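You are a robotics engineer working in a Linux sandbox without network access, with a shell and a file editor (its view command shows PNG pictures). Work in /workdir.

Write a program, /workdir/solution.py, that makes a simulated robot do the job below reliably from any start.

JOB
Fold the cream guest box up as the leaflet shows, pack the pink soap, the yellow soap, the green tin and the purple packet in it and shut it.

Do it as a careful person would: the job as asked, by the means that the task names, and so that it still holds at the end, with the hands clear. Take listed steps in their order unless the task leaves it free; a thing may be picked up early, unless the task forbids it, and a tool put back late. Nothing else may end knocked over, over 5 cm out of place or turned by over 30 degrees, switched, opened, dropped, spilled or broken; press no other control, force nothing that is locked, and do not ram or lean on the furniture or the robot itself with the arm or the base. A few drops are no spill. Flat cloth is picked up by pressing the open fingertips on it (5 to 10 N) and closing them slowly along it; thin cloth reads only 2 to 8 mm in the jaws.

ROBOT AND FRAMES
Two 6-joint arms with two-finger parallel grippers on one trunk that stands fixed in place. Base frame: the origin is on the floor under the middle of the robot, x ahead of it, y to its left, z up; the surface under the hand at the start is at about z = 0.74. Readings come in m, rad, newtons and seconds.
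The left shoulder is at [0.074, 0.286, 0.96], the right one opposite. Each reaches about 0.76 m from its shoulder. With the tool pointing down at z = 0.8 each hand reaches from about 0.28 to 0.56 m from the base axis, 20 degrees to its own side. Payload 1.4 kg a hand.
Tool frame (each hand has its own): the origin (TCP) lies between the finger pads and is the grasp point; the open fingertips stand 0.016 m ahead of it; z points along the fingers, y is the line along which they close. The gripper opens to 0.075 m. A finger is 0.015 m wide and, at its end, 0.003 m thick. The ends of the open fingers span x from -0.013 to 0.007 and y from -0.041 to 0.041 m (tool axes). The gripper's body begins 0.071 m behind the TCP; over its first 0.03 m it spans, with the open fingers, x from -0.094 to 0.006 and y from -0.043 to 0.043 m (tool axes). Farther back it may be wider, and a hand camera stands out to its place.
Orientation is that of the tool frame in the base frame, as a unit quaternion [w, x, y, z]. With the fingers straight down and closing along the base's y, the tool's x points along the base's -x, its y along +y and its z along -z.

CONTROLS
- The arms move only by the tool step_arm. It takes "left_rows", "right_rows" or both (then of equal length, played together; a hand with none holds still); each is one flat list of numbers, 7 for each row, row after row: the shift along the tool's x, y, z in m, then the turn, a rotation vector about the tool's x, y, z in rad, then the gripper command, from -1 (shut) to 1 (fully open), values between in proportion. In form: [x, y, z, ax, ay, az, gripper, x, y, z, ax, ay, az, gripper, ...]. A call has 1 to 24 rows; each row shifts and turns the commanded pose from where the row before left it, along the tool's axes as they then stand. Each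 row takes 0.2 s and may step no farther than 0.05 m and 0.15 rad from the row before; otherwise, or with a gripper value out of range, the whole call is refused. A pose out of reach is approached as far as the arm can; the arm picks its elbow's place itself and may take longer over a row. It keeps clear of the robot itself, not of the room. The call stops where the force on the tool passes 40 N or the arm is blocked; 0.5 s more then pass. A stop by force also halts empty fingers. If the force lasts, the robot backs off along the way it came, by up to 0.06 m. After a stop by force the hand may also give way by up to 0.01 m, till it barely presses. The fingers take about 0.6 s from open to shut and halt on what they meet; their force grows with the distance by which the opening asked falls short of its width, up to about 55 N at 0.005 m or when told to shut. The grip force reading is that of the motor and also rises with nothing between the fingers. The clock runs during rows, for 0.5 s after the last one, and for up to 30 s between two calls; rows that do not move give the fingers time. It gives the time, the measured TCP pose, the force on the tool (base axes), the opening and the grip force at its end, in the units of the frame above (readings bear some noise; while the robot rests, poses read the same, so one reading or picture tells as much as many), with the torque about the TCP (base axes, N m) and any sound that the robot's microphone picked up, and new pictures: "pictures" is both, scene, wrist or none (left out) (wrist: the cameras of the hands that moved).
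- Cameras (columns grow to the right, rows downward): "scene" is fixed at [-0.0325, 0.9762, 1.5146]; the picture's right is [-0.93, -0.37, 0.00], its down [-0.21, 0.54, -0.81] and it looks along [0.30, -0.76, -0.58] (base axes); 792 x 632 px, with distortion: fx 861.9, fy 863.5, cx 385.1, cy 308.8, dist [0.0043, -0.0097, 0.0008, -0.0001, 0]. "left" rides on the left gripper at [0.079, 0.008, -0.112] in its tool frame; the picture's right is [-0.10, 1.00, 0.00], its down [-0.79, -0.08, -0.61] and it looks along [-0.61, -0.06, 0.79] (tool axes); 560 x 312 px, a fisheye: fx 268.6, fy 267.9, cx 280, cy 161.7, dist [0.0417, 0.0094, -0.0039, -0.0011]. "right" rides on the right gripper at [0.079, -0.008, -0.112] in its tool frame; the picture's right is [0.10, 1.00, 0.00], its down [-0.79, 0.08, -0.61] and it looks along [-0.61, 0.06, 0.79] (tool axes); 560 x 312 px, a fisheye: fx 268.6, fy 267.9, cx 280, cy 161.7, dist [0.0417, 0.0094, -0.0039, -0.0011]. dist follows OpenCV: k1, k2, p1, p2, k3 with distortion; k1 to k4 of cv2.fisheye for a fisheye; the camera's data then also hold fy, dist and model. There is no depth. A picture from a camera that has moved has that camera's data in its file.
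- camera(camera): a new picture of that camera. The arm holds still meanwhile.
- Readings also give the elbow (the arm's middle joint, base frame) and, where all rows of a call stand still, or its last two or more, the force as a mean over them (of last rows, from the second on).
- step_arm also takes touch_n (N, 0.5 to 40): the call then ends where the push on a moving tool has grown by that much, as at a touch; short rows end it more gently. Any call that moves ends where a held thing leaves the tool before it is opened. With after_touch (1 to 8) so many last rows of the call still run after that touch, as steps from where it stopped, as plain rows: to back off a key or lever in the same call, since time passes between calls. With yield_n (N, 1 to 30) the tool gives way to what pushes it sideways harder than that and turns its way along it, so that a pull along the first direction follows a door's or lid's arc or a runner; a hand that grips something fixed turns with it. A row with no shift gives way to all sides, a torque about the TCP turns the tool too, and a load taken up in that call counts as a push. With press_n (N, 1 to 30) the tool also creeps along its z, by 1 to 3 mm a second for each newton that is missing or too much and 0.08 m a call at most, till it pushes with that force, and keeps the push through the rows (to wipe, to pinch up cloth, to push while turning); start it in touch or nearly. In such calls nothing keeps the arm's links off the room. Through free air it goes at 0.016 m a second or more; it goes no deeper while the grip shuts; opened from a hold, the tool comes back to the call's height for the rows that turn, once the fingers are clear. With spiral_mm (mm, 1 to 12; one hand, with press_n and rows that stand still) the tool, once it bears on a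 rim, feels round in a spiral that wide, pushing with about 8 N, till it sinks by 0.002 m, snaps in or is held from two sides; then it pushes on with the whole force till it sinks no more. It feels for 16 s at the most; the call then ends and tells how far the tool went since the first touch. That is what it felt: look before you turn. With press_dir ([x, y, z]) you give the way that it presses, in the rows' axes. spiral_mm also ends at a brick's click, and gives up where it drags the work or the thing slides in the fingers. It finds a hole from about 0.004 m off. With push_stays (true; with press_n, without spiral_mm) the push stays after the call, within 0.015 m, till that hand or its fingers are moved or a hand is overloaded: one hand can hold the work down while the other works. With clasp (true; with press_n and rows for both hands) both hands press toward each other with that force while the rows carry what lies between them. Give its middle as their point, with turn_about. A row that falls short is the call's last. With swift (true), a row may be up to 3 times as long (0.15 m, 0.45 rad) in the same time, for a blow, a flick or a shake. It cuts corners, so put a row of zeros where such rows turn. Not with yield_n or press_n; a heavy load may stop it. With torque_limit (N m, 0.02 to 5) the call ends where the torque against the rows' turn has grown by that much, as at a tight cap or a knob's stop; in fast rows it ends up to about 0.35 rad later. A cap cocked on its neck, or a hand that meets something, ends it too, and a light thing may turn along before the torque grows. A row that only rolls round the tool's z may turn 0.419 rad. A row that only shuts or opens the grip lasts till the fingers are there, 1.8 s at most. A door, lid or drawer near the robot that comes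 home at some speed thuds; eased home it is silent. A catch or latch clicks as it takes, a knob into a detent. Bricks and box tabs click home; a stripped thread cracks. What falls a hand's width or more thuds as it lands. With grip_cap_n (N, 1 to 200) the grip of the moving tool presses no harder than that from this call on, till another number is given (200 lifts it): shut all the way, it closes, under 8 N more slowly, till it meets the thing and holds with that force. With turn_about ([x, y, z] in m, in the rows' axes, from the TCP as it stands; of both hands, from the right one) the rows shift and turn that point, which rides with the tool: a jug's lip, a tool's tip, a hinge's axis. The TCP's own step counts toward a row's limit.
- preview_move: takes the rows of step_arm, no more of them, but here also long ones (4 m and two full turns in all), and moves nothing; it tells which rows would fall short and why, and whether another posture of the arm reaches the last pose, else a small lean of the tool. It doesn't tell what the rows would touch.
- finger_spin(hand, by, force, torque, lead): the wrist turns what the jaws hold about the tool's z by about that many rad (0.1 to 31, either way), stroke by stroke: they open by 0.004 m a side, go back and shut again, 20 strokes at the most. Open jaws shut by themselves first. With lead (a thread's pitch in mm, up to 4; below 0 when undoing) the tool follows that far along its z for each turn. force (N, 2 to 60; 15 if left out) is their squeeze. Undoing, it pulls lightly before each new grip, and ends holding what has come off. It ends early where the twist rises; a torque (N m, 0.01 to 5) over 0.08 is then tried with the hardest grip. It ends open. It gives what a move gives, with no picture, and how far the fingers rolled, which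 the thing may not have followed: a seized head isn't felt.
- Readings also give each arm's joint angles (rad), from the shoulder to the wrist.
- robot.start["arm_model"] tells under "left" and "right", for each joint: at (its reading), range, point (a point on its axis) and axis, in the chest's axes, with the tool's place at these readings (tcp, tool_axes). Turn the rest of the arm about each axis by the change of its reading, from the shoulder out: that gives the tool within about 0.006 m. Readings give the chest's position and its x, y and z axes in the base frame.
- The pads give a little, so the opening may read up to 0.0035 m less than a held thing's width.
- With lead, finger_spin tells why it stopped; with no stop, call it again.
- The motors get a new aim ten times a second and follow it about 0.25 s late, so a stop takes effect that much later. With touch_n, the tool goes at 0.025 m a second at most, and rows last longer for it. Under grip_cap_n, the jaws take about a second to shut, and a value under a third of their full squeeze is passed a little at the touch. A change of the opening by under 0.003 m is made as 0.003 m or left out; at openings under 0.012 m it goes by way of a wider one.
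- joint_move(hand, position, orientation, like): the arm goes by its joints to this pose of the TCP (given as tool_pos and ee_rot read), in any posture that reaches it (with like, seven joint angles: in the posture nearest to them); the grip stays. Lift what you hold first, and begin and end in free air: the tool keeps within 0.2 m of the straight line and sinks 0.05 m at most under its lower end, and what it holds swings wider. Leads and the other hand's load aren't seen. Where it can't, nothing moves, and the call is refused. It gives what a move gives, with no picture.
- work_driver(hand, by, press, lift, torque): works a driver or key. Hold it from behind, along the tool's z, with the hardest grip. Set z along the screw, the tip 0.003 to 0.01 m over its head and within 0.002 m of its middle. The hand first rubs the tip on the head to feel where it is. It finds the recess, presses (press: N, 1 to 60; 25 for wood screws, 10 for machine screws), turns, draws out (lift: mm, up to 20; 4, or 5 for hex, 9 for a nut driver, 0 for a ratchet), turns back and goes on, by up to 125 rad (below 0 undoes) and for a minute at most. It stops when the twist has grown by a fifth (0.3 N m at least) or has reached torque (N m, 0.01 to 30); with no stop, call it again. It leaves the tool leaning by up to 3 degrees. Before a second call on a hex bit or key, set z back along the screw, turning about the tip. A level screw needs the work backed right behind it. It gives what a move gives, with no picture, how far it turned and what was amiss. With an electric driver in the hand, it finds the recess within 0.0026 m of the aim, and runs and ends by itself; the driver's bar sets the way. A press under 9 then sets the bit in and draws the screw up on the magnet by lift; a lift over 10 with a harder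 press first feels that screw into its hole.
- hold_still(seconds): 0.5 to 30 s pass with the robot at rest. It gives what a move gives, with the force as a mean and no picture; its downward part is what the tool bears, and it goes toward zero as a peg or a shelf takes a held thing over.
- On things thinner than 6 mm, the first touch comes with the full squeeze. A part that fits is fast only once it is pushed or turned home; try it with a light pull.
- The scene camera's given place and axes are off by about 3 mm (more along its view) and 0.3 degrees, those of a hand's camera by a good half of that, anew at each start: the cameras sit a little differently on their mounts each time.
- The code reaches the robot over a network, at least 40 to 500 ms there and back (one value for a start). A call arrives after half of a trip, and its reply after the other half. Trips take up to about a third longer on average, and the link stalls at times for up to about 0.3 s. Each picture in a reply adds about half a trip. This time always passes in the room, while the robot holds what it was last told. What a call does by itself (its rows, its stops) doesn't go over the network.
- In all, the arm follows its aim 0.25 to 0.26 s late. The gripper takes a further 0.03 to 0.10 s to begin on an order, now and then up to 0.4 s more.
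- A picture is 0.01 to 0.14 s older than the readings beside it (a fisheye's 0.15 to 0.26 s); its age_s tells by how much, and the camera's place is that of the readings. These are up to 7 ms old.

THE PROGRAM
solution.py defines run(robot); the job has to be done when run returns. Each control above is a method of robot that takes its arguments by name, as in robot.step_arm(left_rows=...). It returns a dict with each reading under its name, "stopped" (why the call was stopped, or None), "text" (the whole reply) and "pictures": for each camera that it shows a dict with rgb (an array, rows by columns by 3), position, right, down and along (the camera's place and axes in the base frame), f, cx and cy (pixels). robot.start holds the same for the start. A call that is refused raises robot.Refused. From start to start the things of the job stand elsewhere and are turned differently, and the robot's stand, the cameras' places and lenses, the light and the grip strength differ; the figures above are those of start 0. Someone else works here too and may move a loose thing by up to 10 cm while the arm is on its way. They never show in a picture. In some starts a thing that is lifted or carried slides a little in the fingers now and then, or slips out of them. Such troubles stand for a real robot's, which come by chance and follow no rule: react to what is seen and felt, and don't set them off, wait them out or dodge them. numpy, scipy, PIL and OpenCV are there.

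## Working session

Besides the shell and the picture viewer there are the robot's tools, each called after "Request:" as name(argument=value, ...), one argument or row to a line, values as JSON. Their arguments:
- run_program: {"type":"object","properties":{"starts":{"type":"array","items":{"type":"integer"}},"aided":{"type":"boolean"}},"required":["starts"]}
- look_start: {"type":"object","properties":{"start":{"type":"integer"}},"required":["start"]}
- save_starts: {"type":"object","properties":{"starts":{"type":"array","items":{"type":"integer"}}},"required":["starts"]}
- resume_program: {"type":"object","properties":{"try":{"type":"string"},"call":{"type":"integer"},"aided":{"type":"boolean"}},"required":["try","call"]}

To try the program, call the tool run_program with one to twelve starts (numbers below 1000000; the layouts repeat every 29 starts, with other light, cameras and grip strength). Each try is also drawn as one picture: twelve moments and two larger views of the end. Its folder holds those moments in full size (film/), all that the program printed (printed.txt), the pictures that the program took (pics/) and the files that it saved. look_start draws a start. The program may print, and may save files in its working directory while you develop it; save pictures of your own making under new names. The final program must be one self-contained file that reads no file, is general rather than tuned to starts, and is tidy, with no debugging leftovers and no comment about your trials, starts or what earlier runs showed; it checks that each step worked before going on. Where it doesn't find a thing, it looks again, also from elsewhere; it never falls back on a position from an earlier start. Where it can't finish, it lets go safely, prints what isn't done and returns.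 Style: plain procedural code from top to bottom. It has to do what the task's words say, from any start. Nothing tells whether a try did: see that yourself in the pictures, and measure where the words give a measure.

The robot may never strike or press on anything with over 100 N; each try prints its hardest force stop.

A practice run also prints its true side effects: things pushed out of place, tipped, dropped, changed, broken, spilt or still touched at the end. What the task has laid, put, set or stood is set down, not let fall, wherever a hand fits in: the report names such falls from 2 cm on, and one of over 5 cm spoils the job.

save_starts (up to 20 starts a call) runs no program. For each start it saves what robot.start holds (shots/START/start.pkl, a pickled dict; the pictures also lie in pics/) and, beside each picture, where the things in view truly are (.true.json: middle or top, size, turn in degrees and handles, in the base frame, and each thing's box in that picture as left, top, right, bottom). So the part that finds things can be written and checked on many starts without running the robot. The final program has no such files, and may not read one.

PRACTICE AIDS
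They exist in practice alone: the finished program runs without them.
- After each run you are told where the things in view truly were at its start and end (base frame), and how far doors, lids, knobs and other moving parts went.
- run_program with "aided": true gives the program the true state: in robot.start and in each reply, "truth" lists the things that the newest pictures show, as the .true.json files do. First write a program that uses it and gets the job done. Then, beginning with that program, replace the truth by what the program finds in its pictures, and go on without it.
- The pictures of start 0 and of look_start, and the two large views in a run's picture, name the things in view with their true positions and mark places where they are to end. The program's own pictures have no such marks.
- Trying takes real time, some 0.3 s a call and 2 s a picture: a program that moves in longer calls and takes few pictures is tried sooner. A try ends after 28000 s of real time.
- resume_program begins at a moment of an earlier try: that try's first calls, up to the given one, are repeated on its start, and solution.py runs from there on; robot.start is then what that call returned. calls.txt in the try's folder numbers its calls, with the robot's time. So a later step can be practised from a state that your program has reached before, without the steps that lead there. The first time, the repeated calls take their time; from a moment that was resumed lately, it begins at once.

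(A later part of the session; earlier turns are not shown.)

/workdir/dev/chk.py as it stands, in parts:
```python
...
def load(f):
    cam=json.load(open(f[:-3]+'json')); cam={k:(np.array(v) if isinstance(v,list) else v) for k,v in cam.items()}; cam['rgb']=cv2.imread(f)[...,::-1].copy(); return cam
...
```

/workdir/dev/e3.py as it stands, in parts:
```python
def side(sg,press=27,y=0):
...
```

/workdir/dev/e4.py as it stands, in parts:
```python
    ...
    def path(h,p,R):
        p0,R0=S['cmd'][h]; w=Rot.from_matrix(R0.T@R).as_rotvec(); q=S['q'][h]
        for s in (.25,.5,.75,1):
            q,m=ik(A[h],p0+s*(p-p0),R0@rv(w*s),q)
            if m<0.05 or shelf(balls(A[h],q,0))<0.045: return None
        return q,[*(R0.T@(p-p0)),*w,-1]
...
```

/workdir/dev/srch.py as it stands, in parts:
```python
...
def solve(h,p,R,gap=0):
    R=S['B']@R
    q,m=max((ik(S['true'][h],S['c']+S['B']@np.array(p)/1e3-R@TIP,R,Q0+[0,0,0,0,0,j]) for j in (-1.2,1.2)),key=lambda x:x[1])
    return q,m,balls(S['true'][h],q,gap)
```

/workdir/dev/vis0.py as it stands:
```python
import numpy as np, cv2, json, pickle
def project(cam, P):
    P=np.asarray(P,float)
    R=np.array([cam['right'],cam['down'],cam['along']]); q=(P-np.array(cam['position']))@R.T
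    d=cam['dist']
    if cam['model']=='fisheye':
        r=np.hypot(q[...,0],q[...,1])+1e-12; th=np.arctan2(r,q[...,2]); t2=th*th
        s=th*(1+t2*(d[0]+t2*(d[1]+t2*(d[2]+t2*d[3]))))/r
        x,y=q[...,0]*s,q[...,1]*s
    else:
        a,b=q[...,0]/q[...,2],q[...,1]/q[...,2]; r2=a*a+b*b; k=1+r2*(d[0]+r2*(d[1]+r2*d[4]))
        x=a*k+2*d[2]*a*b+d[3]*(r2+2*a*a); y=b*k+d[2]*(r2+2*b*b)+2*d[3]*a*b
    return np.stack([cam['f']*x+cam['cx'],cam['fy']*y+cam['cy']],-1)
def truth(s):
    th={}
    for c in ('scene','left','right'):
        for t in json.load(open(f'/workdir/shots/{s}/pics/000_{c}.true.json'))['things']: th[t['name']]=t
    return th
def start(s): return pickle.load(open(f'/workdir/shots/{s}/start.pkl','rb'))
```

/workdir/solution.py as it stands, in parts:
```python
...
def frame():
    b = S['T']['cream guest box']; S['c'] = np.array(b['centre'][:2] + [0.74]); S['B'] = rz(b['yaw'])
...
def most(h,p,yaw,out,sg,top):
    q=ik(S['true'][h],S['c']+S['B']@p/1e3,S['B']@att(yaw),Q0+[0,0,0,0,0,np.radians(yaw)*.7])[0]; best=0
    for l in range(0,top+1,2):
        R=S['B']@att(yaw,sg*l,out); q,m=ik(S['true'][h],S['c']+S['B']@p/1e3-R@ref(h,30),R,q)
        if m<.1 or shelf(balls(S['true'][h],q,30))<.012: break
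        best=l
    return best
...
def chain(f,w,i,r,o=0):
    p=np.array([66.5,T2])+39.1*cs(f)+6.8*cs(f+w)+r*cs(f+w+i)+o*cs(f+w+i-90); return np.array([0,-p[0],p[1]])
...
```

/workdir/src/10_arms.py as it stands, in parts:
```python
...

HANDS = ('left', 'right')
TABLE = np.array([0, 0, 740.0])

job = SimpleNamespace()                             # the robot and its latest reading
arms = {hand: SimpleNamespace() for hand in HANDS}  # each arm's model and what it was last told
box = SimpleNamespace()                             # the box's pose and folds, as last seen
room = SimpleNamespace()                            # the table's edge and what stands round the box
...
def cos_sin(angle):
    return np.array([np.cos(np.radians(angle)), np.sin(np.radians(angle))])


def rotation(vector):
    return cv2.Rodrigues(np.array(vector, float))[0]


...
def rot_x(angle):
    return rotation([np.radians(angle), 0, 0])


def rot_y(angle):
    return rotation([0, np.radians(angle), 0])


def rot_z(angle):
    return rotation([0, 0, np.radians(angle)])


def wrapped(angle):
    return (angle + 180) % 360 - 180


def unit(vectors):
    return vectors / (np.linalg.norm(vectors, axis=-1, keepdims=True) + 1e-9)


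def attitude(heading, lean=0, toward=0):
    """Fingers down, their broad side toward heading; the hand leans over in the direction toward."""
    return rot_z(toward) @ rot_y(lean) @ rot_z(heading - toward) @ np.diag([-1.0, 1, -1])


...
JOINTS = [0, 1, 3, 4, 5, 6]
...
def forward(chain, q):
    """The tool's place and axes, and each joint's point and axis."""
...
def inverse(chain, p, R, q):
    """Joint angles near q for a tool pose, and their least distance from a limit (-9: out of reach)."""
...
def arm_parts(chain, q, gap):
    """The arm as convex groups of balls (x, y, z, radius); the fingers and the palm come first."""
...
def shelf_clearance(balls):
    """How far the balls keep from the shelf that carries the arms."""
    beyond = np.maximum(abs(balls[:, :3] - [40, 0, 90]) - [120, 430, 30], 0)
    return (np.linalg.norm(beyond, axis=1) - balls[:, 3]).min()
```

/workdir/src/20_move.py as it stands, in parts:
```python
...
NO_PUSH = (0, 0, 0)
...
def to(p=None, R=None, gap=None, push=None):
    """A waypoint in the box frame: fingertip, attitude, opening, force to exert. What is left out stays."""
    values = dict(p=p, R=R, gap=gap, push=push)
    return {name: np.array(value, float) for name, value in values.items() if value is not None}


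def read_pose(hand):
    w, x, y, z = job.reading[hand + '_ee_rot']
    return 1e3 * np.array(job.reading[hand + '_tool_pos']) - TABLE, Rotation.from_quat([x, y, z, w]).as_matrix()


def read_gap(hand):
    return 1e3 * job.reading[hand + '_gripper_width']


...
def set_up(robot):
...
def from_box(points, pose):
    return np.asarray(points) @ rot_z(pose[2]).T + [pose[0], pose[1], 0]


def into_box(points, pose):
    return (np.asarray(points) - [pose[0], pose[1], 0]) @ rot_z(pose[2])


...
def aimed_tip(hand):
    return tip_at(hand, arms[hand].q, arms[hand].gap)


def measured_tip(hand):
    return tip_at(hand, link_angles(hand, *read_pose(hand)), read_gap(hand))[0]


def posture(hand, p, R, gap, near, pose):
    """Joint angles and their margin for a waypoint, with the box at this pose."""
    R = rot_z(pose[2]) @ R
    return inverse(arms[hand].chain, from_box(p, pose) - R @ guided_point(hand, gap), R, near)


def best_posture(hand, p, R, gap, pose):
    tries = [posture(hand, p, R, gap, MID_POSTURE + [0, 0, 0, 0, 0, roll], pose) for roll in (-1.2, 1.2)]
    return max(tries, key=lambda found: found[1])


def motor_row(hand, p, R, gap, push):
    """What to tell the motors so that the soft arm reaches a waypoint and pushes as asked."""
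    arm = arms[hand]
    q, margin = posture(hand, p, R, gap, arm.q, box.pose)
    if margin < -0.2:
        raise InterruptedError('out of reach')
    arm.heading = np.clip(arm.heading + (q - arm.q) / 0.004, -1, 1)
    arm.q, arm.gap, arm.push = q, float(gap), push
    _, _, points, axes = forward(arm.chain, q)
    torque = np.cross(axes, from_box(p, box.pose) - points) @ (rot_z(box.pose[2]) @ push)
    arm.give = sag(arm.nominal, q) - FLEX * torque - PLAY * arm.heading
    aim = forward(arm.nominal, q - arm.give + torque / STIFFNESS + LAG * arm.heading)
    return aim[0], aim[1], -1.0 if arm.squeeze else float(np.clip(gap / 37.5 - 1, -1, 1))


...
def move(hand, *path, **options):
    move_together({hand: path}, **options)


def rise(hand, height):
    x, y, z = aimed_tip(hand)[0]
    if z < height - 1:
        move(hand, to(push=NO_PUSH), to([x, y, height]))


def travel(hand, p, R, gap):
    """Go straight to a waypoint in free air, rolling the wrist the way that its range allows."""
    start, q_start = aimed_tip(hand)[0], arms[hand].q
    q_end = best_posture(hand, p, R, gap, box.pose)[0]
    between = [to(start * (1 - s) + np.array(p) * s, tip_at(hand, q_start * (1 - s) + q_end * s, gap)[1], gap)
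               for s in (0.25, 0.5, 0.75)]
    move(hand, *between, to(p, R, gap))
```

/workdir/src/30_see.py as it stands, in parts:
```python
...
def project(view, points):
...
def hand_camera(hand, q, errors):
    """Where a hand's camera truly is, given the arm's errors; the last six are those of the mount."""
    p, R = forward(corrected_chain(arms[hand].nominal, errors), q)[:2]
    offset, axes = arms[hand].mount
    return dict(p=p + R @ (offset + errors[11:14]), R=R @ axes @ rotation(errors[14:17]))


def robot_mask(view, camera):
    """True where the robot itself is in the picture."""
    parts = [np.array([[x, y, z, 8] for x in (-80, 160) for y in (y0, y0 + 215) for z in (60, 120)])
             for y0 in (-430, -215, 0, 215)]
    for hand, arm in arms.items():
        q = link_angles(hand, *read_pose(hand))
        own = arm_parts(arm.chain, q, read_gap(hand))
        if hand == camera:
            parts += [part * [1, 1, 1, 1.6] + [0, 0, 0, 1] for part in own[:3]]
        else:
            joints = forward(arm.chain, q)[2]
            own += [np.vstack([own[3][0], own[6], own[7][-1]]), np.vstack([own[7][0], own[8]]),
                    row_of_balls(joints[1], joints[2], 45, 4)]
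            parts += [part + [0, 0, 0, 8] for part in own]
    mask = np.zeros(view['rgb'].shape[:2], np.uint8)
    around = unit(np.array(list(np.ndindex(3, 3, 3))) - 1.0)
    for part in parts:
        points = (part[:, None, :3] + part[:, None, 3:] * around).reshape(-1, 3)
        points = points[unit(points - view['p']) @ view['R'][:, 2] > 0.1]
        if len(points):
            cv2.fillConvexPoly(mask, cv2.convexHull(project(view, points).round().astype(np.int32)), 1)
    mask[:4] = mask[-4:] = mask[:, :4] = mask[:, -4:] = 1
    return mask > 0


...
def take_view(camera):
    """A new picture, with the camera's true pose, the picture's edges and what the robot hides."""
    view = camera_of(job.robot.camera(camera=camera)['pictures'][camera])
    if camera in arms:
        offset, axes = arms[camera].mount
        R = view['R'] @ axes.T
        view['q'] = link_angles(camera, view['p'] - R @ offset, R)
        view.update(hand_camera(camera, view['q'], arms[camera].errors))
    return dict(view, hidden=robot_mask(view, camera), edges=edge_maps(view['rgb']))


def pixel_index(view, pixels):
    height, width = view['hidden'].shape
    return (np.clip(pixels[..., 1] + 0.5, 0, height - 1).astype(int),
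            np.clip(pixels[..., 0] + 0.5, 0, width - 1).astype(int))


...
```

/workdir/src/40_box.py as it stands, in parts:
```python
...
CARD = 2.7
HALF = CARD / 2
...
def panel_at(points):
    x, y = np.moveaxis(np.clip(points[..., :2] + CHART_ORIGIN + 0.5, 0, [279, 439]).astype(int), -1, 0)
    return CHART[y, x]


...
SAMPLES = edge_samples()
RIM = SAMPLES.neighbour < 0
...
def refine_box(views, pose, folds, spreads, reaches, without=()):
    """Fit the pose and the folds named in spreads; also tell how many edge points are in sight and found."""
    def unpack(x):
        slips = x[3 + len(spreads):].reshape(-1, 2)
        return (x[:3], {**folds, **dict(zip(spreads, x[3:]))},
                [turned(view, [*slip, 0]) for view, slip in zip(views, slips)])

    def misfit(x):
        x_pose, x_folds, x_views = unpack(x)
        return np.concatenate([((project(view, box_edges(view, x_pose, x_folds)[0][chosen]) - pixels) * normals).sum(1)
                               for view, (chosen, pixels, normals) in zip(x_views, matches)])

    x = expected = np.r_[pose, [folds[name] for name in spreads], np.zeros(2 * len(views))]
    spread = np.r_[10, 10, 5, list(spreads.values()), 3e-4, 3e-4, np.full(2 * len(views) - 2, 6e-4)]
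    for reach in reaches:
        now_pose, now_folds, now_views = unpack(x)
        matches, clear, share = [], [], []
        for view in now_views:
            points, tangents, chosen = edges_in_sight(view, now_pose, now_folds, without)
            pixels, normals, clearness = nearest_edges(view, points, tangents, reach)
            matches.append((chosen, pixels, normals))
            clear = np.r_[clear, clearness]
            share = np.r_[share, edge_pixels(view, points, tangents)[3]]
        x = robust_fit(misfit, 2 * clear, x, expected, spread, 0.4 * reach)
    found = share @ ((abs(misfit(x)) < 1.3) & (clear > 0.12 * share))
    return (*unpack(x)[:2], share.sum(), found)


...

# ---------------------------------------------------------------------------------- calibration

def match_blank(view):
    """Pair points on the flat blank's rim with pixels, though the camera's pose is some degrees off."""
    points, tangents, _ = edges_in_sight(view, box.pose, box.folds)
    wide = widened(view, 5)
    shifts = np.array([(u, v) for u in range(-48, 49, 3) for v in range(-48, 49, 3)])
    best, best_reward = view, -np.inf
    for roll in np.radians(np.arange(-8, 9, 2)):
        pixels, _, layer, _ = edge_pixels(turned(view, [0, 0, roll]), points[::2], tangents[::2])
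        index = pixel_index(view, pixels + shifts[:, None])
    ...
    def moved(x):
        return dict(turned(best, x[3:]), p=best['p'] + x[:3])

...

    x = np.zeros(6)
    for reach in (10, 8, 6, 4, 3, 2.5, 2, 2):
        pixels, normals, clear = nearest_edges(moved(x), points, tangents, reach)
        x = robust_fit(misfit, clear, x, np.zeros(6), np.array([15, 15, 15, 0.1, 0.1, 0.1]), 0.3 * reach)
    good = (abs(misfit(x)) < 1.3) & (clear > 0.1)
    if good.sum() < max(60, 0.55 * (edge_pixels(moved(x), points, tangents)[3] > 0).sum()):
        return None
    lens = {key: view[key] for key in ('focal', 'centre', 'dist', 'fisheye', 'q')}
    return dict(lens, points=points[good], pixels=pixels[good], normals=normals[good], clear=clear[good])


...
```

```bash
cd /workdir/src; python3 - <<'E'
s=open('40_box.py').read()
i=s.index("\n\n# ---------------------------------------------------------------------------------- calibration")
cal=s[i:]; s=s[:i]
s=s.replace("""    spread = np.r_[10, 10, 5, list(spreads.values()), 3e-4, 3e-4, np.full(2 * len(views) - 2, 6e-4)]""",
"""    spread = np.r_[10, 10, 5, list(spreads.values()), np.repeat([5e-4, 2e-3, 5e-3][:len(views)], 2)]""")
s+='''

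def look(hand, loose):
    """Update the box's pose and folds from all cameras, trusting that of this hand most."""
    for height in (190, 250, None):
        views = [take_view(camera) for camera in (hand, 'scene', OTHER[hand])]
        pose, folds, in_sight, found = fit_box(views, loose, 24, 3, 12)
        if found < 0.6 * in_sight:
            wider = fit_box(views, loose, 160, 8, 60)
            pose, folds, in_sight, found = max((pose, folds, in_sight, found), wider, key=lambda fit: fit[3])
        if found > max(60, 0.45 * in_sight):
            box.pose, box.folds = pose, folds
            return
        if height:
            rise(hand, height)
    raise RuntimeError('the box cannot be made out')


def look_from(hand, p, R, loose):
    arms[hand].finger = 0
    rise(hand, min(p[2], 75))
    travel(hand, p, R, 75)
    look(hand, loose)
'''
open('40_box.py','w').write(s)
cal=cal.replace("""    lens = {key: view[key] for key in ('focal', 'centre', 'dist', 'fisheye', 'q')}
    return dict(lens, points""","""    camera = {key: value for key, value in moved(x).items() if key not in ('rgb', 'edges', 'hidden')}
    return dict(camera, points""")
cal=cal.replace("def match_blank(view):",'''MIDDLE = np.array([0, 52.0, 0])     # of the flat blank
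ASIDE = {'left': (290, 430, 180), 'right': (300, -260, 180)}
# Heading, lean, direction of the lean and distance from the blank.
CALIBRATION_POSES = {
    'left': [(0, 0, 0, 150), (-90, 20, 180, 120), (0, 30, 90, 110), (90, 20, 0, 120), (105, 0, 0, 80),
             (80, 25, 180, 90), (45, 25, -90, 100), (-45, 0, 0, 70), (-90, 25, 0, 90), (-110, 10, 90, 130)],
    'right': [(0, 25, -100, 140), (-30, 40, -110, 110), (80, 30, -90, 130), (130, 25, -130, 110), (150, 30, -100, 100),
              (90, 45, -120, 90), (60, 10, -120, 100), (15, 45, -85, 80), (0, 20, 180, 90), (-45, 25, -140, 120)]}


def travel_over(hand, p, R, gap=75):
    """Travel to a waypoint that is given in the robot's frame."""
    arms[hand].finger = 0
    rise(hand, min(p[2], 75))
    travel(hand, into_box(p, box.pose), rot_z(-box.pose[2]) @ R, gap)


def step_aside(hand):
    travel_over(hand, ASIDE[hand], attitude(0))


def match_blank(view):''')
cal+='''

def find_blank():
    """Search the whole table for the flat blank, with the scene camera or else with the left hand's."""
    for camera, hand_y in (('scene', None), ('scene', 430), ('left', 180), ('left', 60), ('left', 320)):
        if hand_y:
            step_aside('right')
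            travel_over('left', (340, hand_y, 240), attitude(0, 12, 180))
        view = take_view(camera)
        box.pose = np.array([450.0, 140, 0])
        box.pose = fit_box([view], {}, 220, 10, 180)[0]
        if match_blank(view):
            return
    raise RuntimeError('the flat box was not found')


def calibrate(count):
    """Show the blank to each hand from count poses, and so learn where the hands and cameras truly are."""
    for _ in range(3):
        x, y, _ = from_box(MIDDLE, box.pose)
        good = True
        for hand, spot in (('right', (min(x, 430), min(y - 100, 110), 0)), ('left', (min(x, 440), y, 0))):
            step_aside(OTHER[hand])
            sightings, misfit = [], np.inf
            for heading, lean, toward, distance in CALIBRATION_POSES[hand][:count]:
                R = attitude(heading, lean, toward)
                p = spot - distance * R[:, 2]
                if can_hold(hand, p, R, np.zeros(3)):
                    travel_over(hand, p, R)
                    sighting = match_blank(take_view(hand))
                    if sighting:
                        sightings.append(sighting)
                        misfit = fit_arm(hand, sightings)
            good = good and len(sightings) >= count / 2 and misfit < 0.6
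        before = box.pose
        if good:
            look('left', {})
        if good and np.linalg.norm(box.pose - before) < 3:
            sighting = match_blank(take_view('scene'))
            if sighting:
                room.scene_camera = dict(p=sighting['p'], R=sighting['R'])
            return
        for hand in HANDS:
            arms[hand].errors, arms[hand].chain = np.zeros(17), arms[hand].nominal
        find_blank()
    raise RuntimeError('the hands could not be calibrated on the flat box')
'''
open('50_cal.py','w').write(cal)
s=open('10_arms.py').read()
s=s.replace("HANDS = ('left', 'right')\n","HANDS = ('left', 'right')\nOTHER = {'left': 'right', 'right': 'left'}\n")
open('10_arms.py','w').write(s)
s=open('30_see.py').read()
s=s.replace("""        view.update(hand_camera(camera, view['q'], arms[camera].errors))
""","""        view.update(hand_camera(camera, view['q'], arms[camera].errors))
    else:
        view.update(room.scene_camera)
""")
open('30_see.py','w').write(s)
s=open('20_move.py').read()
s=s.replace("""    for hand, arm in arms.items():
        arm.nominal = arm.chain""","""    room.scene_camera, room.far_side = {}, np.inf
    for hand, arm in arms.items():
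        arm.nominal = arm.chain""")
s=s.replace('''def motor_row(''','''def can_hold(hand, p, R, pose):
    """Whether the arm reaches a waypoint with ease, clear of its shelf and of what stands behind the box."""
    arm = arms[hand]
    q, margin = best_posture(hand, p, R, 30, pose)
    if margin < 0.1:
        return False
    as_read, truly = (np.vstack(arm_parts(chain, q, 30)[:-1]) for chain in (arm.nominal, arm.chain))
    return (shelf_clearance(as_read) > 14 and shelf_clearance(truly) > 6
            and (truly @ [1, 0, -0.25, 1]).max() < room.far_side)


def motor_row(''')
s+='''

def let_go(hand):
    """Stop pushing, open a little and draw the fingers back along their length."""
    arms[hand].finger, arms[hand].squeeze = 0, False
    p, R = aimed_tip(hand)
    move(hand, to(push=NO_PUSH), to(gap=min(75, read_gap(hand) + 14)), WAIT, WAIT, to(p - 50 * R[:, 2]),
         speed=12, grip_cap_n=200)


def carefully(hand, step, *details):
    """Carry out a step; if the hand is stopped on the way, take it back so that the step can be tried again."""
    try:
        step(*details)
    except InterruptedError as reason:
        print(f'{step.__name__} was stopped: {reason}')
        let_go(hand)
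'''
open('20_move.py','w').write(s)
E
cat > 60_flaps.py <<'E'


# ---------------------------------------------------------------------------------- creasing flaps

# Folded card springs back by about two fifths, so a fold that has to stay upright is first bent far
# beyond. Each stage: fold, share of the free lean (inward below 0), opening, force, its dip.
SIDE_STAGES = [(122, -0.7, 10, 5.5, 42), (130, -0.2, 18, 6, 50), (135, 1, 24, 7, 58), (135, 1, 24, 7, 58),
               (140, 1, 24, 10, 70), (145, 1, 24, 14, 72)]
WING_STAGES = [(135, -0.7, 9, 7, 47), (145, -0.3, 15, 7, 57), (160, 0, 22, 6, 72)]
ANY_FOLD = (-4, 116)


def flap_of(name, hinge, outward, heading, length):
    """A panel whose hinge lies on the table, and the heading with which the left hand works on it."""
    direction = np.r_[cos_sin(outward), 0]
    return SimpleNamespace(name=name, hinge=np.r_[hinge, 0], outward=outward, direction=direction, heading=heading,
                           length=length, outer_finger=np.sign(attitude(heading)[:, 1] @ direction))


def side_flap(sign, heading=-90):
    return flap_of(SIDE[sign] + ' side', (86.5 * sign, 0), 90 - 90 * sign, heading, 39.3)


def wing_flap(sign):
    return flap_of(SIDE[sign] + ' lid wing', (82.1 * sign, 178), 90 - 90 * sign, 90, 31.2)


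FRONT_FLAP = flap_of('wall top', (-15, -105.6), -90, 0, 45.4)
LID_FLAP = flap_of('lid flap', (0, 228.7), 90, 0, 30.3)


def beside(flap, outward, height=CARD):
    return flap.hinge + outward * flap.direction + [0, 0, height]


def on_flap(flap, fold, radius, off=0):
    """A point of the folded flap, or off its outer face."""
    return beside(flap, *(radius * cos_sin(fold) + off * cos_sin(fold - 90) + [0, HALF]))


def leaning(flap, lean):
    return attitude(flap.heading, lean, flap.outward)


def free_lean(flap, p, wanted, pose):
    """As much of the wanted lean, outward or (below 0) inward, as the left arm can make at p."""
    for lean in range(wanted, 0, -2 * np.sign(wanted)):
        if can_hold('left', p, leaning(flap, lean), pose):
            return lean
    return 0


def look_at_flap(flap, span=ANY_FOLD):
    look_from('left', beside(flap, 15, 80), leaning(flap, 0), {flap.name: span})


def pin(hand, p, R, force):
    """Hold the box down with the shut fingers."""
    arms[hand].finger = 0
    rise(hand, 70)
    travel(hand, np.add(p, [0, 0, 65]), R, 0)
    move(hand, to(np.add(p, [0, 0, 10])), speed=25)
    move(hand, to(p), to(push=(0, 0, -3)), to(push=(0, 0, -force)), speed=5)


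def unpin(hand):
    rise(hand, aimed_tip(hand)[0][2] + 67)


def pinch_up(flap):
    """Lift a flat flap a little: press one fingertip behind its hinge, squeeze its edge with the other, roll."""
    def level(gap, roll=0):
        return leaning(flap, np.degrees(2.3 / gap) + roll)

    def pressing(force):
        return -1.2 * flap.direction - [0, 0, force]

    arms['left'].finger = -flap.outer_finger
    gap, spot = flap.length + 4.5, beside(flap, -4.5)
    roll = free_lean(flap, spot, -34, box.pose)
    travel('left', beside(flap, -9.5, 62), level(gap + 10), gap + 10)
    move('left', to(beside(flap, -9.5, 11)), speed=25)
    move('left', to(beside(flap, -9.5)), to(push=(0, 0, -4)), WAIT, to(beside(flap, -6.5), level(gap + 4), gap + 4),
         to(spot, level(gap), gap, pressing(4)), WAIT, WAIT, to(push=pressing(26)), WAIT, speed=4)
    move('left', to(gap=gap - 4), WAIT, WAIT)
    move('left', to(R=level(gap, roll - 3), push=pressing(24)), turn=4)
    move('left', to(R=level(gap, roll + 17)))
    move('left', to(gap=gap + 8), WAIT, to(push=NO_PUSH), to(beside(flap, -4.5, 30)))


def scoop(hand, flap, fold, lean, R, gap):
    """Slip the outer finger under a flap's raised edge and grip its faces; tell how far from the hinge."""
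    def under(clear, height):
        return beside(flap, edge[0] + (height - edge[1]) * np.tan(np.radians(lean)) + clear, height)

    arms[hand].finger = flap.outer_finger
    edge = flap.length * cos_sin(fold) + HALF * cos_sin(fold - 90) + [0, HALF]
    bite = max(4, (edge[1] - 2) / cos_sin(lean)[0])
    travel(hand, under(7, edge[1] + 30), R, gap)
    move(hand, to(under(7, 10)), speed=20)
    move(hand, to(under(7, 5)), to(under(-2, 2)), WAIT, speed=5)
    closing = []
    for opening in (15, 8, 0):
        lifted = max(fold, np.degrees(np.arctan2(bite, opening)) - lean)
        tip = flap.length * cos_sin(lifted) - bite * cos_sin(90 - lean) + [0, HALF]
        closing.append(to(beside(flap, *tip), gap=opening))
    move(hand, *closing, WAIT, WAIT, WAIT)
    check_grip(hand, flap.name)
    return flap.length - bite


def check_grip(hand, name):
    if not 0.6 < read_gap(hand) < 9:
        raise InterruptedError(f'the {name} is not between the fingers')


def turn_up(flap):
    """Take a slightly raised flap by its faces and turn it past upright."""
    def held(fold, force=0):
        return to(on_flap(flap, fold, radius), leaning(flap, 90 - fold), 0, (0, 0, -force))

    arms['left'].finger = flap.outer_finger
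    lean = free_lean(flap, beside(flap, flap.length + 14, 25), 36, box.pose)
    beyond = -free_lean(flap, beside(flap, -15, 25), -20, box.pose)
    radius = scoop('left', flap, box.folds[flap.name], lean, leaning(flap, lean), 36 if lean < 20 else 26)
    move('left', *[held(fold, fold / 150) for fold in np.linspace(90 - lean, 90 + beyond, 9)[1:]], WAIT)
    move('left', held(90 + 0.6 * beyond), held(90 + 0.3 * beyond), held(90), to(beside(flap, 27, radius), gap=36),
         WAIT, to(beside(flap, 27, 58)))


def stand_up(flap):
    for _ in range(9):
        look_at_flap(flap)
        if box.folds[flap.name] > 40:
            return
        carefully('left', pinch_up if box.folds[flap.name] < 12 else turn_up, flap)
    raise RuntimeError(f'the {flap.name} did not come up')


def grip_upright(flap, radius):
    """Grip a standing flap from above, so that it ends upright."""
    arms['left'].finger = 0
    overhang = flap.length * cos_sin(box.folds[flap.name])[0]
    travel('left', beside(flap, overhang / 2 + 3, 62), leaning(flap, 0), abs(overhang) + 30)
    move('left', WAIT, to(beside(flap, overhang / 2 + 3, radius - 3)), to(on_flap(flap, 90, radius), gap=8), WAIT,
         to(gap=0), WAIT, WAIT, WAIT, speed=12)
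    check_grip('left', flap.name)


def overbend(flap, roll, stages, seconds):
    """Roll a standing flap inward in the grip, press it on down with the outer finger and let the crease set."""
    def stage(fold, share, gap, force, dip):
        along, down = force * cos_sin(dip)
        return to(on_flap(flap, fold, radius, HALF), leaning(flap, share * (inward if share < 0 else outward)), gap,
                  -along * flap.direction - [0, 0, down])

    grip_upright(flap, flap.length - 14)
    radius = min(flap.length - 7.5, measured_tip('left')[2] - HALF)
    arms['left'].finger = flap.outer_finger
    inward = -free_lean(flap, beside(flap, -15, 22), -roll, box.pose)
    outward = free_lean(flap, beside(flap, -25, 15), 16, box.pose)
    move('left', *[stage(90 + s * inward, -s, 0, 3, 35 + s * inward) for s in np.linspace(0, 1, 4)], WAIT)
    move('left', stage(90 + inward, -1, 0, 5.5, inward + 4), *[stage(*row) for row in stages], WAIT)
    job.reading = job.robot.hold_still(seconds=seconds)
    move('left', stage(135, stages[-1][1], 24, 4, 58), stage(115, 0, 24, 1.5, 40), stage(93, 0, 24, 0, 0),
         to(beside(flap, 11, radius)), to(beside(flap, 11, 60)))


def ease_back(flap):
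    """Bend a flap that stays too far in a little outward again."""
    radius = flap.length - 12
    grip_upright(flap, radius)
    move('left', to(on_flap(flap, 76, radius), leaning(flap, free_lean(flap, beside(flap, 6, radius), 14, box.pose))),
         WAIT, WAIT, to(on_flap(flap, 88, radius), leaning(flap, 0)), to(gap=24), WAIT, to(beside(flap, 0, 60)))


def set_upright(flap, span, roll, stages, seconds):
    """Crease a standing flap till it stays upright by itself."""
    for tries in range(4):
        look_at_flap(flap, (30, 120))
        fold = box.folds[flap.name]
        if span[0] - tries <= fold <= span[1] + tries:
            return
        if fold > span[1]:
            carefully('left', ease_back, flap)
        else:
            top, share, gap, force, dip = stages[-1]
            harder = (top + 3 * tries, share, gap, force * (1 + 0.12 * tries), dip)
            carefully('left', overbend, flap, roll, stages[:-1] + [harder], seconds)
    look_at_flap(flap, (30, 120))
    if not span[0] - 8 <= box.folds[flap.name] <= span[1] + 8:
        raise RuntimeError(f'the {flap.name} does not stay upright')
E
cat > 65_place.py <<'E'


# ---------------------------------------------------------------------------------- placing the blank

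CELL = 4
CELLS = np.stack(np.meshgrid(np.arange(100, 800, CELL), np.arange(-480, 600, CELL), [0], indexing='ij'), -1)[:, :, 0]
EASIEST_PLACE = np.array([370.0, 145, 0])   # where both arms reach all folds best
RIM_POINTS = SAMPLES.point[RIM][::3]


def survey_table():
    """Map the table's near edge and the outlines of all that lies or stands round the blank."""
    busy, seen = np.zeros((2, *CELLS.shape[:2]), bool)
    for hand, y in (('left', 230), ('right', -110)):
        for lean in (16, -22):
            travel_over(hand, (330, y, 190), attitude(0, lean, 0), 0)
            view = take_view(hand)
            index = pixel_index(view, project(view, CELLS))
            hidden = cv2.dilate(view['hidden'].astype(np.uint8), np.ones((11, 11)))[index] > 0
            covered = ~hidden & (np.linalg.norm(CELLS - view['p'], axis=-1) < 620)
            busy |= covered & (cv2.dilate(view['edges'].max(0), np.ones((3, 3)))[index] > 0.5)
            seen |= covered
        step_aside(hand)
    card = cv2.dilate((panel_at(into_box(CELLS, box.pose)) >= 0).astype(np.uint8), np.ones((7, 7))) > 0
    _, labels, stats, _ = cv2.connectedComponentsWithStats((busy & ~card).astype(np.uint8))
    busy = (labels > 0) & (stats[labels, cv2.CC_STAT_AREA] > 25)
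    x, y = CELLS[:, 0, 0], CELLS[0, :, 1]
    strip = (y > 0) & (y < 420)
    line = busy[:, strip].sum(1) > 0.6 * (seen & ~card)[:, strip].sum(1) + 3
    room.near_edge = x[line & (x < box.pose[0] - 60)].max(initial=150)
    busy[x < room.near_edge + 14] = False
    room.clearance = CELL * cv2.distanceTransform((~busy).astype(np.uint8), cv2.DIST_L2, 5)
    room.far_side = x[busy[:, (y > 70) & (y < 420)].any(1) & (x > box.pose[0] + 100)].min(initial=800)


def crowding(pose, wanted):
    """By how much the flat blank at this pose is nearer to other things than wanted."""
    cells = (from_box(RIM_POINTS, pose) - CELLS[0, 0])[:, :2] / CELL
    short = np.maximum(wanted - map_coordinates(room.clearance, cells.T, order=1, mode='nearest'), 0)
    return short.max() + 5 * short.mean()


def poses_between(start, goal, count):
    """Poses on the way from start to goal; the blank's middle goes straight."""
    for s in np.linspace(0, 1, count):
        yaw = start[2] + s * wrapped(goal[2] - start[2])
        origin = (1 - s) * from_box(MIDDLE, start) + s * from_box(MIDDLE, goal) - rot_z(yaw) @ MIDDLE
        yield np.r_[origin[:2], yaw]


def choose_work_place():
    def cost(pose):
        overhang = max(0, room.near_edge + 112 - pose[0])
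        return np.linalg.norm(pose - EASIEST_PLACE) + 5 * (overhang + crowding(pose, 28))

    room.work_place = min((EASIEST_PLACE + [x, y, 0] for x in range(-40, 46, 5) for y in range(0, 51, 5)), key=cost)


def choose_first_side():
    """The side to raise first, and where the flat blank has to lie for that; it can only be shifted."""
    options = []
    for x in np.r_[box.pose[0], 330:541:15]:
        for y in np.r_[box.pose[1], 90:331:20]:
            pose = np.array([x, y, box.pose[2]])
            way = [*poses_between(box.pose, pose, 5), *poses_between(pose, room.work_place, 13)]
            shift = np.linalg.norm(pose - box.pose)
            cost = (3 * max(crowding(step, 14) for step in way[1:]) + crowding(pose, 28) + 6 * (shift > 0)
                    + 0.02 * shift + 0.03 * np.linalg.norm((pose - room.work_place)[:2]))
            for flap in (side_flap(sign, heading) for sign in SIDE for heading in (-90, 90)):
                overhang = room.near_edge + 10 - from_box(beside(flap, flap.length), pose)[0]
                options.append((cost + max(0, overhang) + 2 * (flap.heading > 0), pose, flap))
    best = np.inf, None, None
    for cost, pose, flap in sorted(options, key=lambda option: option[0]):
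        if cost >= best[0]:
            break
        arms['left'].finger = -flap.outer_finger
        if can_hold('left', beside(flap, 15, 80), leaning(flap, 0), pose):
            cost += 4 * (38 + free_lean(flap, beside(flap, -4.5), -38, pose))
            arms['left'].finger = flap.outer_finger
            cost += 20 - free_lean(flap, beside(flap, flap.length + 14, 25), 20, pose)
            best = min(best, (cost, pose, flap), key=lambda option: option[0])
    if best[1] is None:
        raise RuntimeError('neither side of the blank is within reach')
    return best[1:]


def drag_blank(goal):
    """Shift the flat blank under a fingertip, which holds on the card better than the table does."""
    spot = from_box(MIDDLE, box.pose)
    away = np.r_[(spot - arms['left'].chain['points'][0])[:2], 0]
    distance = np.linalg.norm(away)
    spot -= np.clip(distance - 480, 0, 60) * unit(away)
    bearing = np.degrees(np.arctan2(away[1], away[0])) - box.pose[2]
    p = into_box(spot, box.pose) + [0, 0, CARD]
    shift = np.r_[(goal - box.pose)[:2], 0] @ rot_z(box.pose[2])
    pin('left', p, attitude(bearing, np.clip((distance - 380) / 5, 0, 22), bearing + 180), 9)
    move('left', to(push=2.5 * unit(shift) - [0, 0, 9]), to(p + shift), WAIT, to(push=(0, 0, -9)), speed=12)
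    unpin('left')
    box.pose = np.r_[goal[:2], box.pose[2]]


def slide_by_side(sign, goal):
    """Carry the box toward a pose by one of its raised sides, as far as the wrist turns."""
    def reachable(heading):
        flap = side_flap(sign, heading)
        p, R = beside(flap, 0, 40), leaning(flap, 0)
        q = best_posture('left', p, R, 0, box.pose)[0]
        for count, pose in enumerate(way):
            q, margin = posture('left', p, R, 0, q, pose)
            if margin < 0.1:
                return count
        return len(way)

    def carried(pose, lift):
        return to(into_box(from_box(p, pose), box.pose) + [0, 0, lift], rot_z(pose[2] - box.pose[2]) @ R)

    arms['left'].finger = 0
    way = list(poses_between(box.pose, goal, 5 + int(abs(wrapped(goal[2] - box.pose[2])) / 10)))
    flap = side_flap(sign, max((-90, 90), key=reachable))
    way = way[:reachable(flap.heading)]
    if not way:
        raise InterruptedError('out of reach')
    grip_upright(flap, 27)
    p, R = aimed_tip('left')
    move('left', *[carried(pose, 7) for pose in way], WAIT, carried(way[-1], 2), WAIT, speed=20, turn=5)
    box.pose = way[-1]
    move('left', to(beside(flap, 10, 30), gap=44), WAIT, WAIT, to(beside(flap, 10, 62)))


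def bring_to_work_place(near_enough):
    """Once a side stands, put the box (back) where both arms reach it."""
    for _ in range(4):
        error = box.pose - room.work_place
        if np.linalg.norm([error[0], error[1], 2.5 * wrapped(error[2])]) < near_enough:
            return
        watch_box()
        raised = [sign for sign in SIDE if box.folds[SIDE[sign] + ' side'] > 40]
        sign = min(raised, key=lambda sign: from_box(side_flap(sign).hinge, box.pose)[0])
        carefully('left', slide_by_side, sign, room.work_place)
        rise('left', 80)
        look('left', {SIDE[sign] + ' side': (30, 110)})
        near_enough += 4
    raise RuntimeError('the box could not be brought within reach of both arms')


def watch_box():
    """Put the right hand where it is out of the left one's way and its camera looks along the sides."""
    travel_over('right', room.work_place + [-20, -240, 110], attitude(85, 45, -95), 0)


def place_blank():
    """Find the blank, calibrate on it and shift it to where a side can be raised; return that side."""
    find_blank()
    calibrate(4)
    survey_table()
    choose_work_place()
    goal, flap = choose_first_side()
    for _ in range(3):
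        if np.linalg.norm((goal - box.pose)[:2]) < 12:
            break
        carefully('left', drag_blank, goal)
        rise('left', 130)
        look('left', {})
        goal, flap = choose_first_side()
    calibrate(10)
    return flap
E
cat > 70_fold.py <<'E'


# ---------------------------------------------------------------------------------- sides and ears

def pin_front(sign):
    """Hold the flat front down with the right hand, away from the side that the left hand works on."""
    if sign < 0:
        pin('right', (70, -138, CARD), attitude(15, 48, -85), 16)
    else:
        pin('right', (-28, -138, CARD), attitude(-15, 45, -105), 16)


def twist_ear(sign, end, top):
    """Grip an ear from above and swing it inward about its upright hinge."""
    def held(fold, flip, depth=19, off=0):
        along = np.array([-sign, end, 0]) * np.r_[cos_sin(fold)[::-1], 0]
        inward = np.array([-sign, -end, 0]) * np.r_[cos_sin(fold), 0]
        p = np.array([86.5 * sign, 63 * end, 38.85 - depth]) + (36 - 2 * end) * along - off * inward
        return to(p, np.c_[flip * along, np.cross([0, 0, -1], flip * along), [0, 0, -1]])

    def ease(flip):
        way = [held(fold, flip) for fold in np.linspace(start, top, 7)]
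        q, least = best_posture('left', way[0]['p'], way[0]['R'], 10, box.pose)
        for point in way:
            q, margin = posture('left', point['p'], point['R'], 10, q, box.pose)
            least = min(least, margin)
        return least

    arms['left'].finger = 0
    name = ear_name(sign, end)
    start = max(8, box.folds[name])
    splay = 38 * cos_sin(box.folds[SIDE[sign] + ' side'])[0] * cos_sin(start)[0] + 0.6 * (start - box.folds[name])
    flip = max((-1, 1), key=ease)
    travel('left', **held(start, flip, -29, splay / 2), gap=abs(splay) + 24)
    move('left', held(start, flip, -14, splay / 2), WAIT, held(start, flip, off=splay / 2), WAIT,
         {**held(start, flip), **to(gap=8)}, WAIT, to(gap=0), WAIT, WAIT, WAIT, speed=12)
    check_grip('left', name)
    move('left', *[held(fold, flip) for fold in np.linspace(start, top, 11)[1:]], WAIT)
    job.reading = job.robot.hold_still(seconds=10)
    move('left', *[held(fold, flip) for fold in np.linspace(top, 85, 5)[1:]], to(gap=18), WAIT, WAIT,
         held(85, flip, -41))


def ear_name(sign, end):
    return SIDE[sign] + (' front ear' if end < 0 else ' back ear')


def fold_ear(sign, end):
    name = ear_name(sign, end)
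    for top in (147, 152, 156):
        carefully('left', twist_ear, sign, end, top)
        rise('left', 80)
        look('left', {name: (-40, 130)})
        if box.folds[name] > 72:
            return
    raise RuntimeError(f'the {name} does not stay in')


def fold_sides_and_ears(first):
    signs = [int(np.sign(first.hinge[0])), -int(np.sign(first.hinge[0]))]
    for sign, flap in zip(signs, (first, side_flap(signs[1]))):
        watch_box()
        stand_up(flap)
        bring_to_work_place(14)
        pin_front(sign)
        set_upright(side_flap(sign), (84, 95), 26, SIDE_STAGES, 14)
        unpin('right')
    for sign in signs[::-1]:
        bring_to_work_place(28)
        pin_front(sign)
        look_from('left', (86.5 * sign, 0, 90), attitude(0), {ear_name(sign, end): (-50, 30) for end in SIDE})
        for end in (-sign, sign):
            fold_ear(sign, end)
        unpin('right')


# ---------------------------------------------------------------------------------- the front wall

FRONT_FOLDS = {'front wall': (-4, 96), 'inner wall': (-20, 120)}


def from_front(lean, pitch):
    """The right hand's attitude for work on the front: it leans toward -y and toward the robot."""
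    return rot_x(lean) @ rot_y(-pitch) @ attitude(0)


def on_inner_wall(wall, top, inner, radius, off=0):
    """A point of the inner wall for these folds of front wall, wall top and inner wall."""
    total = wall + top + inner
    y, z = ([66.5, HALF] + 39.1 * cos_sin(wall) + 6.8 * cos_sin(wall + top) + radius * cos_sin(total)
            + off * cos_sin(total - 90))
    return np.array([0, -y, z])


def lift_front_edge():
    for _ in range(6):
        look_at_flap(FRONT_FLAP, (-4, 50))
        if box.folds['wall top'] + box.folds['inner wall'] > 8:
            return
        carefully('left', pinch_up, FRONT_FLAP)
        box.folds['inner wall'] = 3.0
    raise RuntimeError('the front edge did not come up')


def raise_front():
    """Grip the inner wall, crease the wall top, and draw the front wall up behind it."""
    def rolled(total):
        return to(on_inner_wall(0, total - 14, 14, radius), from_front(90 - total, 10), push=(0, 1, 0))

    def drawn(wall, total, force):
        return to(on_inner_wall(wall, (total - wall) / 2, (total - wall) / 2, radius), from_front(90 - total, 10),
                  push=np.r_[0, force * cos_sin(wall)[::-1]])

    flap = flap_of('inner wall', (0, -105.6), -90, 0, FRONT_FLAP.length)
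    radius = scoop('right', flap, box.folds['wall top'] + box.folds['inner wall'], 40, from_front(40, 10), 26) - 6.8
    arms['right'].squeeze = True
    move('right', rolled(55), rolled(74), WAIT)
    move('right', rolled(100), WAIT)
    move('right', drawn(0, 98, 0), drawn(15, 96, 6), drawn(30, 94, 6), drawn(50, 92, 5), drawn(70, 90, 4),
         drawn(84, 88, 4), WAIT)
    move('right', drawn(65, 90, 2), drawn(42, 90, 0))
    arms['right'].squeeze = False
    move('right', to(gap=20), WAIT, WAIT, to(on_inner_wall(42, 24, 24, 55)))
    box.folds.update({'front wall': 35.0, 'wall top': 33.0, 'inner wall': 9.0})


def lock_front():
    """Push the inner wall over and down with the inner finger, then close on the double wall till it clicks."""
    def pushing(wall, top, inner, lean, gap, wall_moment, inner_moment, off=HALF):
        p = on_inner_wall(wall, top, inner, radius, off)
        levers = np.array([p - [0, -66.5, HALF], p - on_inner_wall(wall, top, 0, 0)])
        if wall_moment:
            force = np.linalg.solve(levers[:, :0:-1] * [1, -1], [wall_moment, inner_moment])
        else:
            force = inner_moment / radius * cos_sin(wall + top + inner)[::-1]
        return to(p + [x, 0, 0], from_front(lean, 20), gap, np.r_[0, force])

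    arms['right'].finger = -FRONT_FLAP.outer_finger
    x, radius, clicks = -10, 32, job.clicks
    wall, top, inner = (box.folds[name] for name in ('front wall', 'wall top', 'inner wall'))
    travel('right', on_inner_wall(wall, top, inner, 55, 12) + [x, 0, 0], from_front(32, 20), 40)
    move('right', pushing(wall, top, inner, 32, 40, 0, 0, off=12))
    move('right', pushing(wall, top, inner, 32, 42, 0, 0), pushing(65, top + 6, inner + 6, 32, 42, 0, 35),
         pushing(80, min(top + 12, 55), min(inner + 12, 45), 32, 42, 0, 80), pushing(83, 55, 45, 30, 44, 150, 180),
         WAIT, speed=10)
    for height in range(37, -6, -7):
        goal = measured_tip('right')[2] - 5
        if goal < 16:
            break
        inside = np.sqrt(max(0, radius ** 2 - (43 - goal) ** 2))
        move('right', to((x, inside - 61, height), from_front(np.clip(1.3 * (goal - 22), 0, 30), 20), inside + 12,
                         (0, -2 - (43 - goal) / 12, -7)))
    p, wide = aimed_tip('right')[0], arms['right'].gap
    for gap in (22, 17, 13.5, 10, 7):
        if job.clicks == clicks:
            move('right', to(p - [0, 0.45 * (wide - gap), 0], gap=gap), WAIT, WAIT)
    arms['right'].finger = 0
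    move('right', to((x, -63, measured_tip('right')[2]), from_front(0, 20), push=NO_PUSH), to(gap=34), WAIT, WAIT)
    move('right', to((x, -63, 85)), speed=20)
    box.folds.update({'wall top': 82.0, 'inner wall': 96.0} if job.clicks > clicks else
                     {'wall top': 54.0, 'inner wall': 57.0})


def front_is_locked():
    return box.folds['front wall'] > 80 and box.folds['wall top'] + box.folds['inner wall'] > 160


def fold_front():
    bring_to_work_place(22)
    watch_box()
    lift_front_edge()
    pin('left', (-20, 15, CARD), attitude(0, 25, 90), 22)
    for _ in range(7):
        look_from('right', (0, -115, 95), from_front(25, 10), FRONT_FOLDS)
        if front_is_locked():
            watch_box()
            unpin('left')
            return
        carefully('right', raise_front if box.folds['front wall'] < 15 else lock_front)
    raise RuntimeError('the tabs of the front wall did not lock')


# ---------------------------------------------------------------------------------- the lid

def on_lid(wall, total, radius, off=0, x=0):
    """A point of the lid, or off its inner face, for a fold of the back wall and a total of wall and lid."""
    return np.r_[x, [66.5, HALF] + 39.1 * cos_sin(wall) + radius * cos_sin(total) + off * cos_sin(total + 90)]


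def lid_push(total, force):
    return np.r_[0, force * cos_sin(total + 90)]


def lid_total():
    return box.folds['back wall'] + box.folds['lid']


def lift_lid():
    """Lift the lid off the table by a wing, which turns in a light grip."""
    def lifted(wall, force):
        return to(on_lid(wall, wall + 4 * force, 72.4, 12, 82.1), attitude(-90, 6 + 0.2 * wall, -90),
                  push=lid_push(wall, force))

    arms['left'].finger = 0
    x = 82.1 + 15 * cos_sin(box.folds['right lid wing'])[0]
    travel('left', (x, 172, 62), attitude(-90, 6, -90), 28)
    move('left', WAIT, to((x, 178, 12)), to((82.1, 178, 13), gap=8), WAIT, to(gap=0), WAIT, WAIT, WAIT, speed=12)
    check_grip('left', 'right lid wing')
    move('left', *[lifted(wall, 2) for wall in (15, 30, 45, 55)], WAIT, grip_cap_n=15)
    move('left', lifted(42, 0.8), lifted(28, 0), to(gap=20), WAIT, WAIT, to(on_lid(28, 28, 72, 60, 82)),
         grip_cap_n=200)


def raise_back_wall():
    """Push the lid up from behind till the back wall stands, and let the crease set."""
    def pushed(total):
        return to(on_lid(90, total, 98, -HALF, 30) + [0, 4, 0], push=lid_push(total, 2))

    def top_edge(wall, lid):
        return on_lid(wall, wall + lid, 124.5, x=30)

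    arms['left'].finger = 0
    wall, lid = box.folds['back wall'], box.folds['lid']
    travel('left', top_edge(wall, lid) + [0, 30, 60], attitude(90, 10, 90), 0)
    move('left', to(top_edge(wall, lid) + [0, 25, -22]), WAIT)
    move('left', *[to(top_edge(wall + (90 - wall) * s, lid + 8 * s) + [0, 2, -25], push=(0, -min(1.2, 2.4 * s), 0))
                   for s in np.linspace(0, 1, 6)], WAIT, speed=15)
    move('left', pushed(106), WAIT, pushed(116), WAIT, speed=10)
    job.reading = job.robot.hold_still(seconds=8)
    move('left', *[to(on_lid(fold, fold + 15, 98, x=30), push=NO_PUSH) for fold in (80, 60, 45)],
         to(top_edge(45, 15) + [0, 30, 40]), speed=15)


def fold_lid():
    look_from('left', (0, 130, 90), attitude(45), {})
    bring_to_work_place(28)
    pin('right', (10, 22, CARD), attitude(-25, 38, -110), 18)
    for sign in SIDE:
        stand_up(wing_flap(sign))
        set_upright(wing_flap(sign), (84, 106), 36, WING_STAGES, 10)
    stand_up(LID_FLAP)
    for _ in range(5):
        step = lift_lid if lid_total() < 12 else raise_back_wall
        carefully('left', step)
        rise('left', 130 if step is lift_lid else 190)
        look('left', {'back wall': (-2, 80), 'lid': (-10, 40)})
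        if lid_total() > 45:
            return
    raise RuntimeError('the back wall did not come up')
E
cd /workdir; cat > dev/hook.py <<'E'


# ======================= practice hooks (not part of the final program) =======================
import pickle, sys, time, os, traceback
np.set_printoptions(precision=1, suppress=True, linewidth=200)
D = dict(T={}, old={}, gauge=None, n=0, fresh=set())
SHORT = {'left side': 'LS', 'right side': 'RS', 'left front ear': 'lfe', 'right front ear': 'rfe', 'left back ear': 'lbe', 'right back ear': 'rbe', 'front wall': 'FW', 'wall top': 'WT', 'inner wall': 'IW', 'back wall': 'BW', 'lid': 'LID', 'left lid wing': 'lw', 'right lid wing': 'rw', 'lid flap': 'fl'}
def log(*a):
    with open('log.txt', 'a') as f: f.write(' '.join(map(str, (f"{job.reading['time_s']:.0f}",) + a)) + '\n')
def print(*a): log('PRINT', *a)
def note(r):
    for t in r.get('truth', []): n = t['name'].replace('cream guest box ', ''); D['T'][n] = t; D['fresh'].add(n)
def fmt(v, n=0): return ','.join(f'{x:.{n}f}' for x in v)
def true_pose():
    b = D['T'].get('cream guest box')
    if not b: return None
    t = np.r_[np.array(b['centre'][:2]) * 1e3, b['yaw']]
    if D['gauge'] is None: return t
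    e0, t0 = D['gauge']; return np.r_[from_box(into_box([t[0], t[1], 0], t0), e0)[:2], t[2] - t0[2] + e0[2]]
def pose_err():
    t = true_pose()
    return np.zeros(3) if t is None else np.r_[into_box([t[0], t[1], 0], box.pose)[:2], wrapped(t[2] - box.pose[2])]
def changed():
    out = []
    for k, v in SHORT.items():
        if k in D['T'] and abs(D['T'][k]['now'] - D['old'].get(k, 0)) > 1.4: D['old'][k] = D['T'][k]['now']; out.append(f"{v}={D['old'][k]:.0f}")
    return ' '.join(out)
class Spy:
    def __init__(s, r): s.r = r; s.start = r.start; s.Refused = getattr(r, 'Refused', KeyError); s.calls = 0; note(r.start)
    def __getattr__(s, name):
        def call(**k):
            r = getattr(s.r, name)(**k); note(r); s.calls += 1
            if name == 'step_arm':
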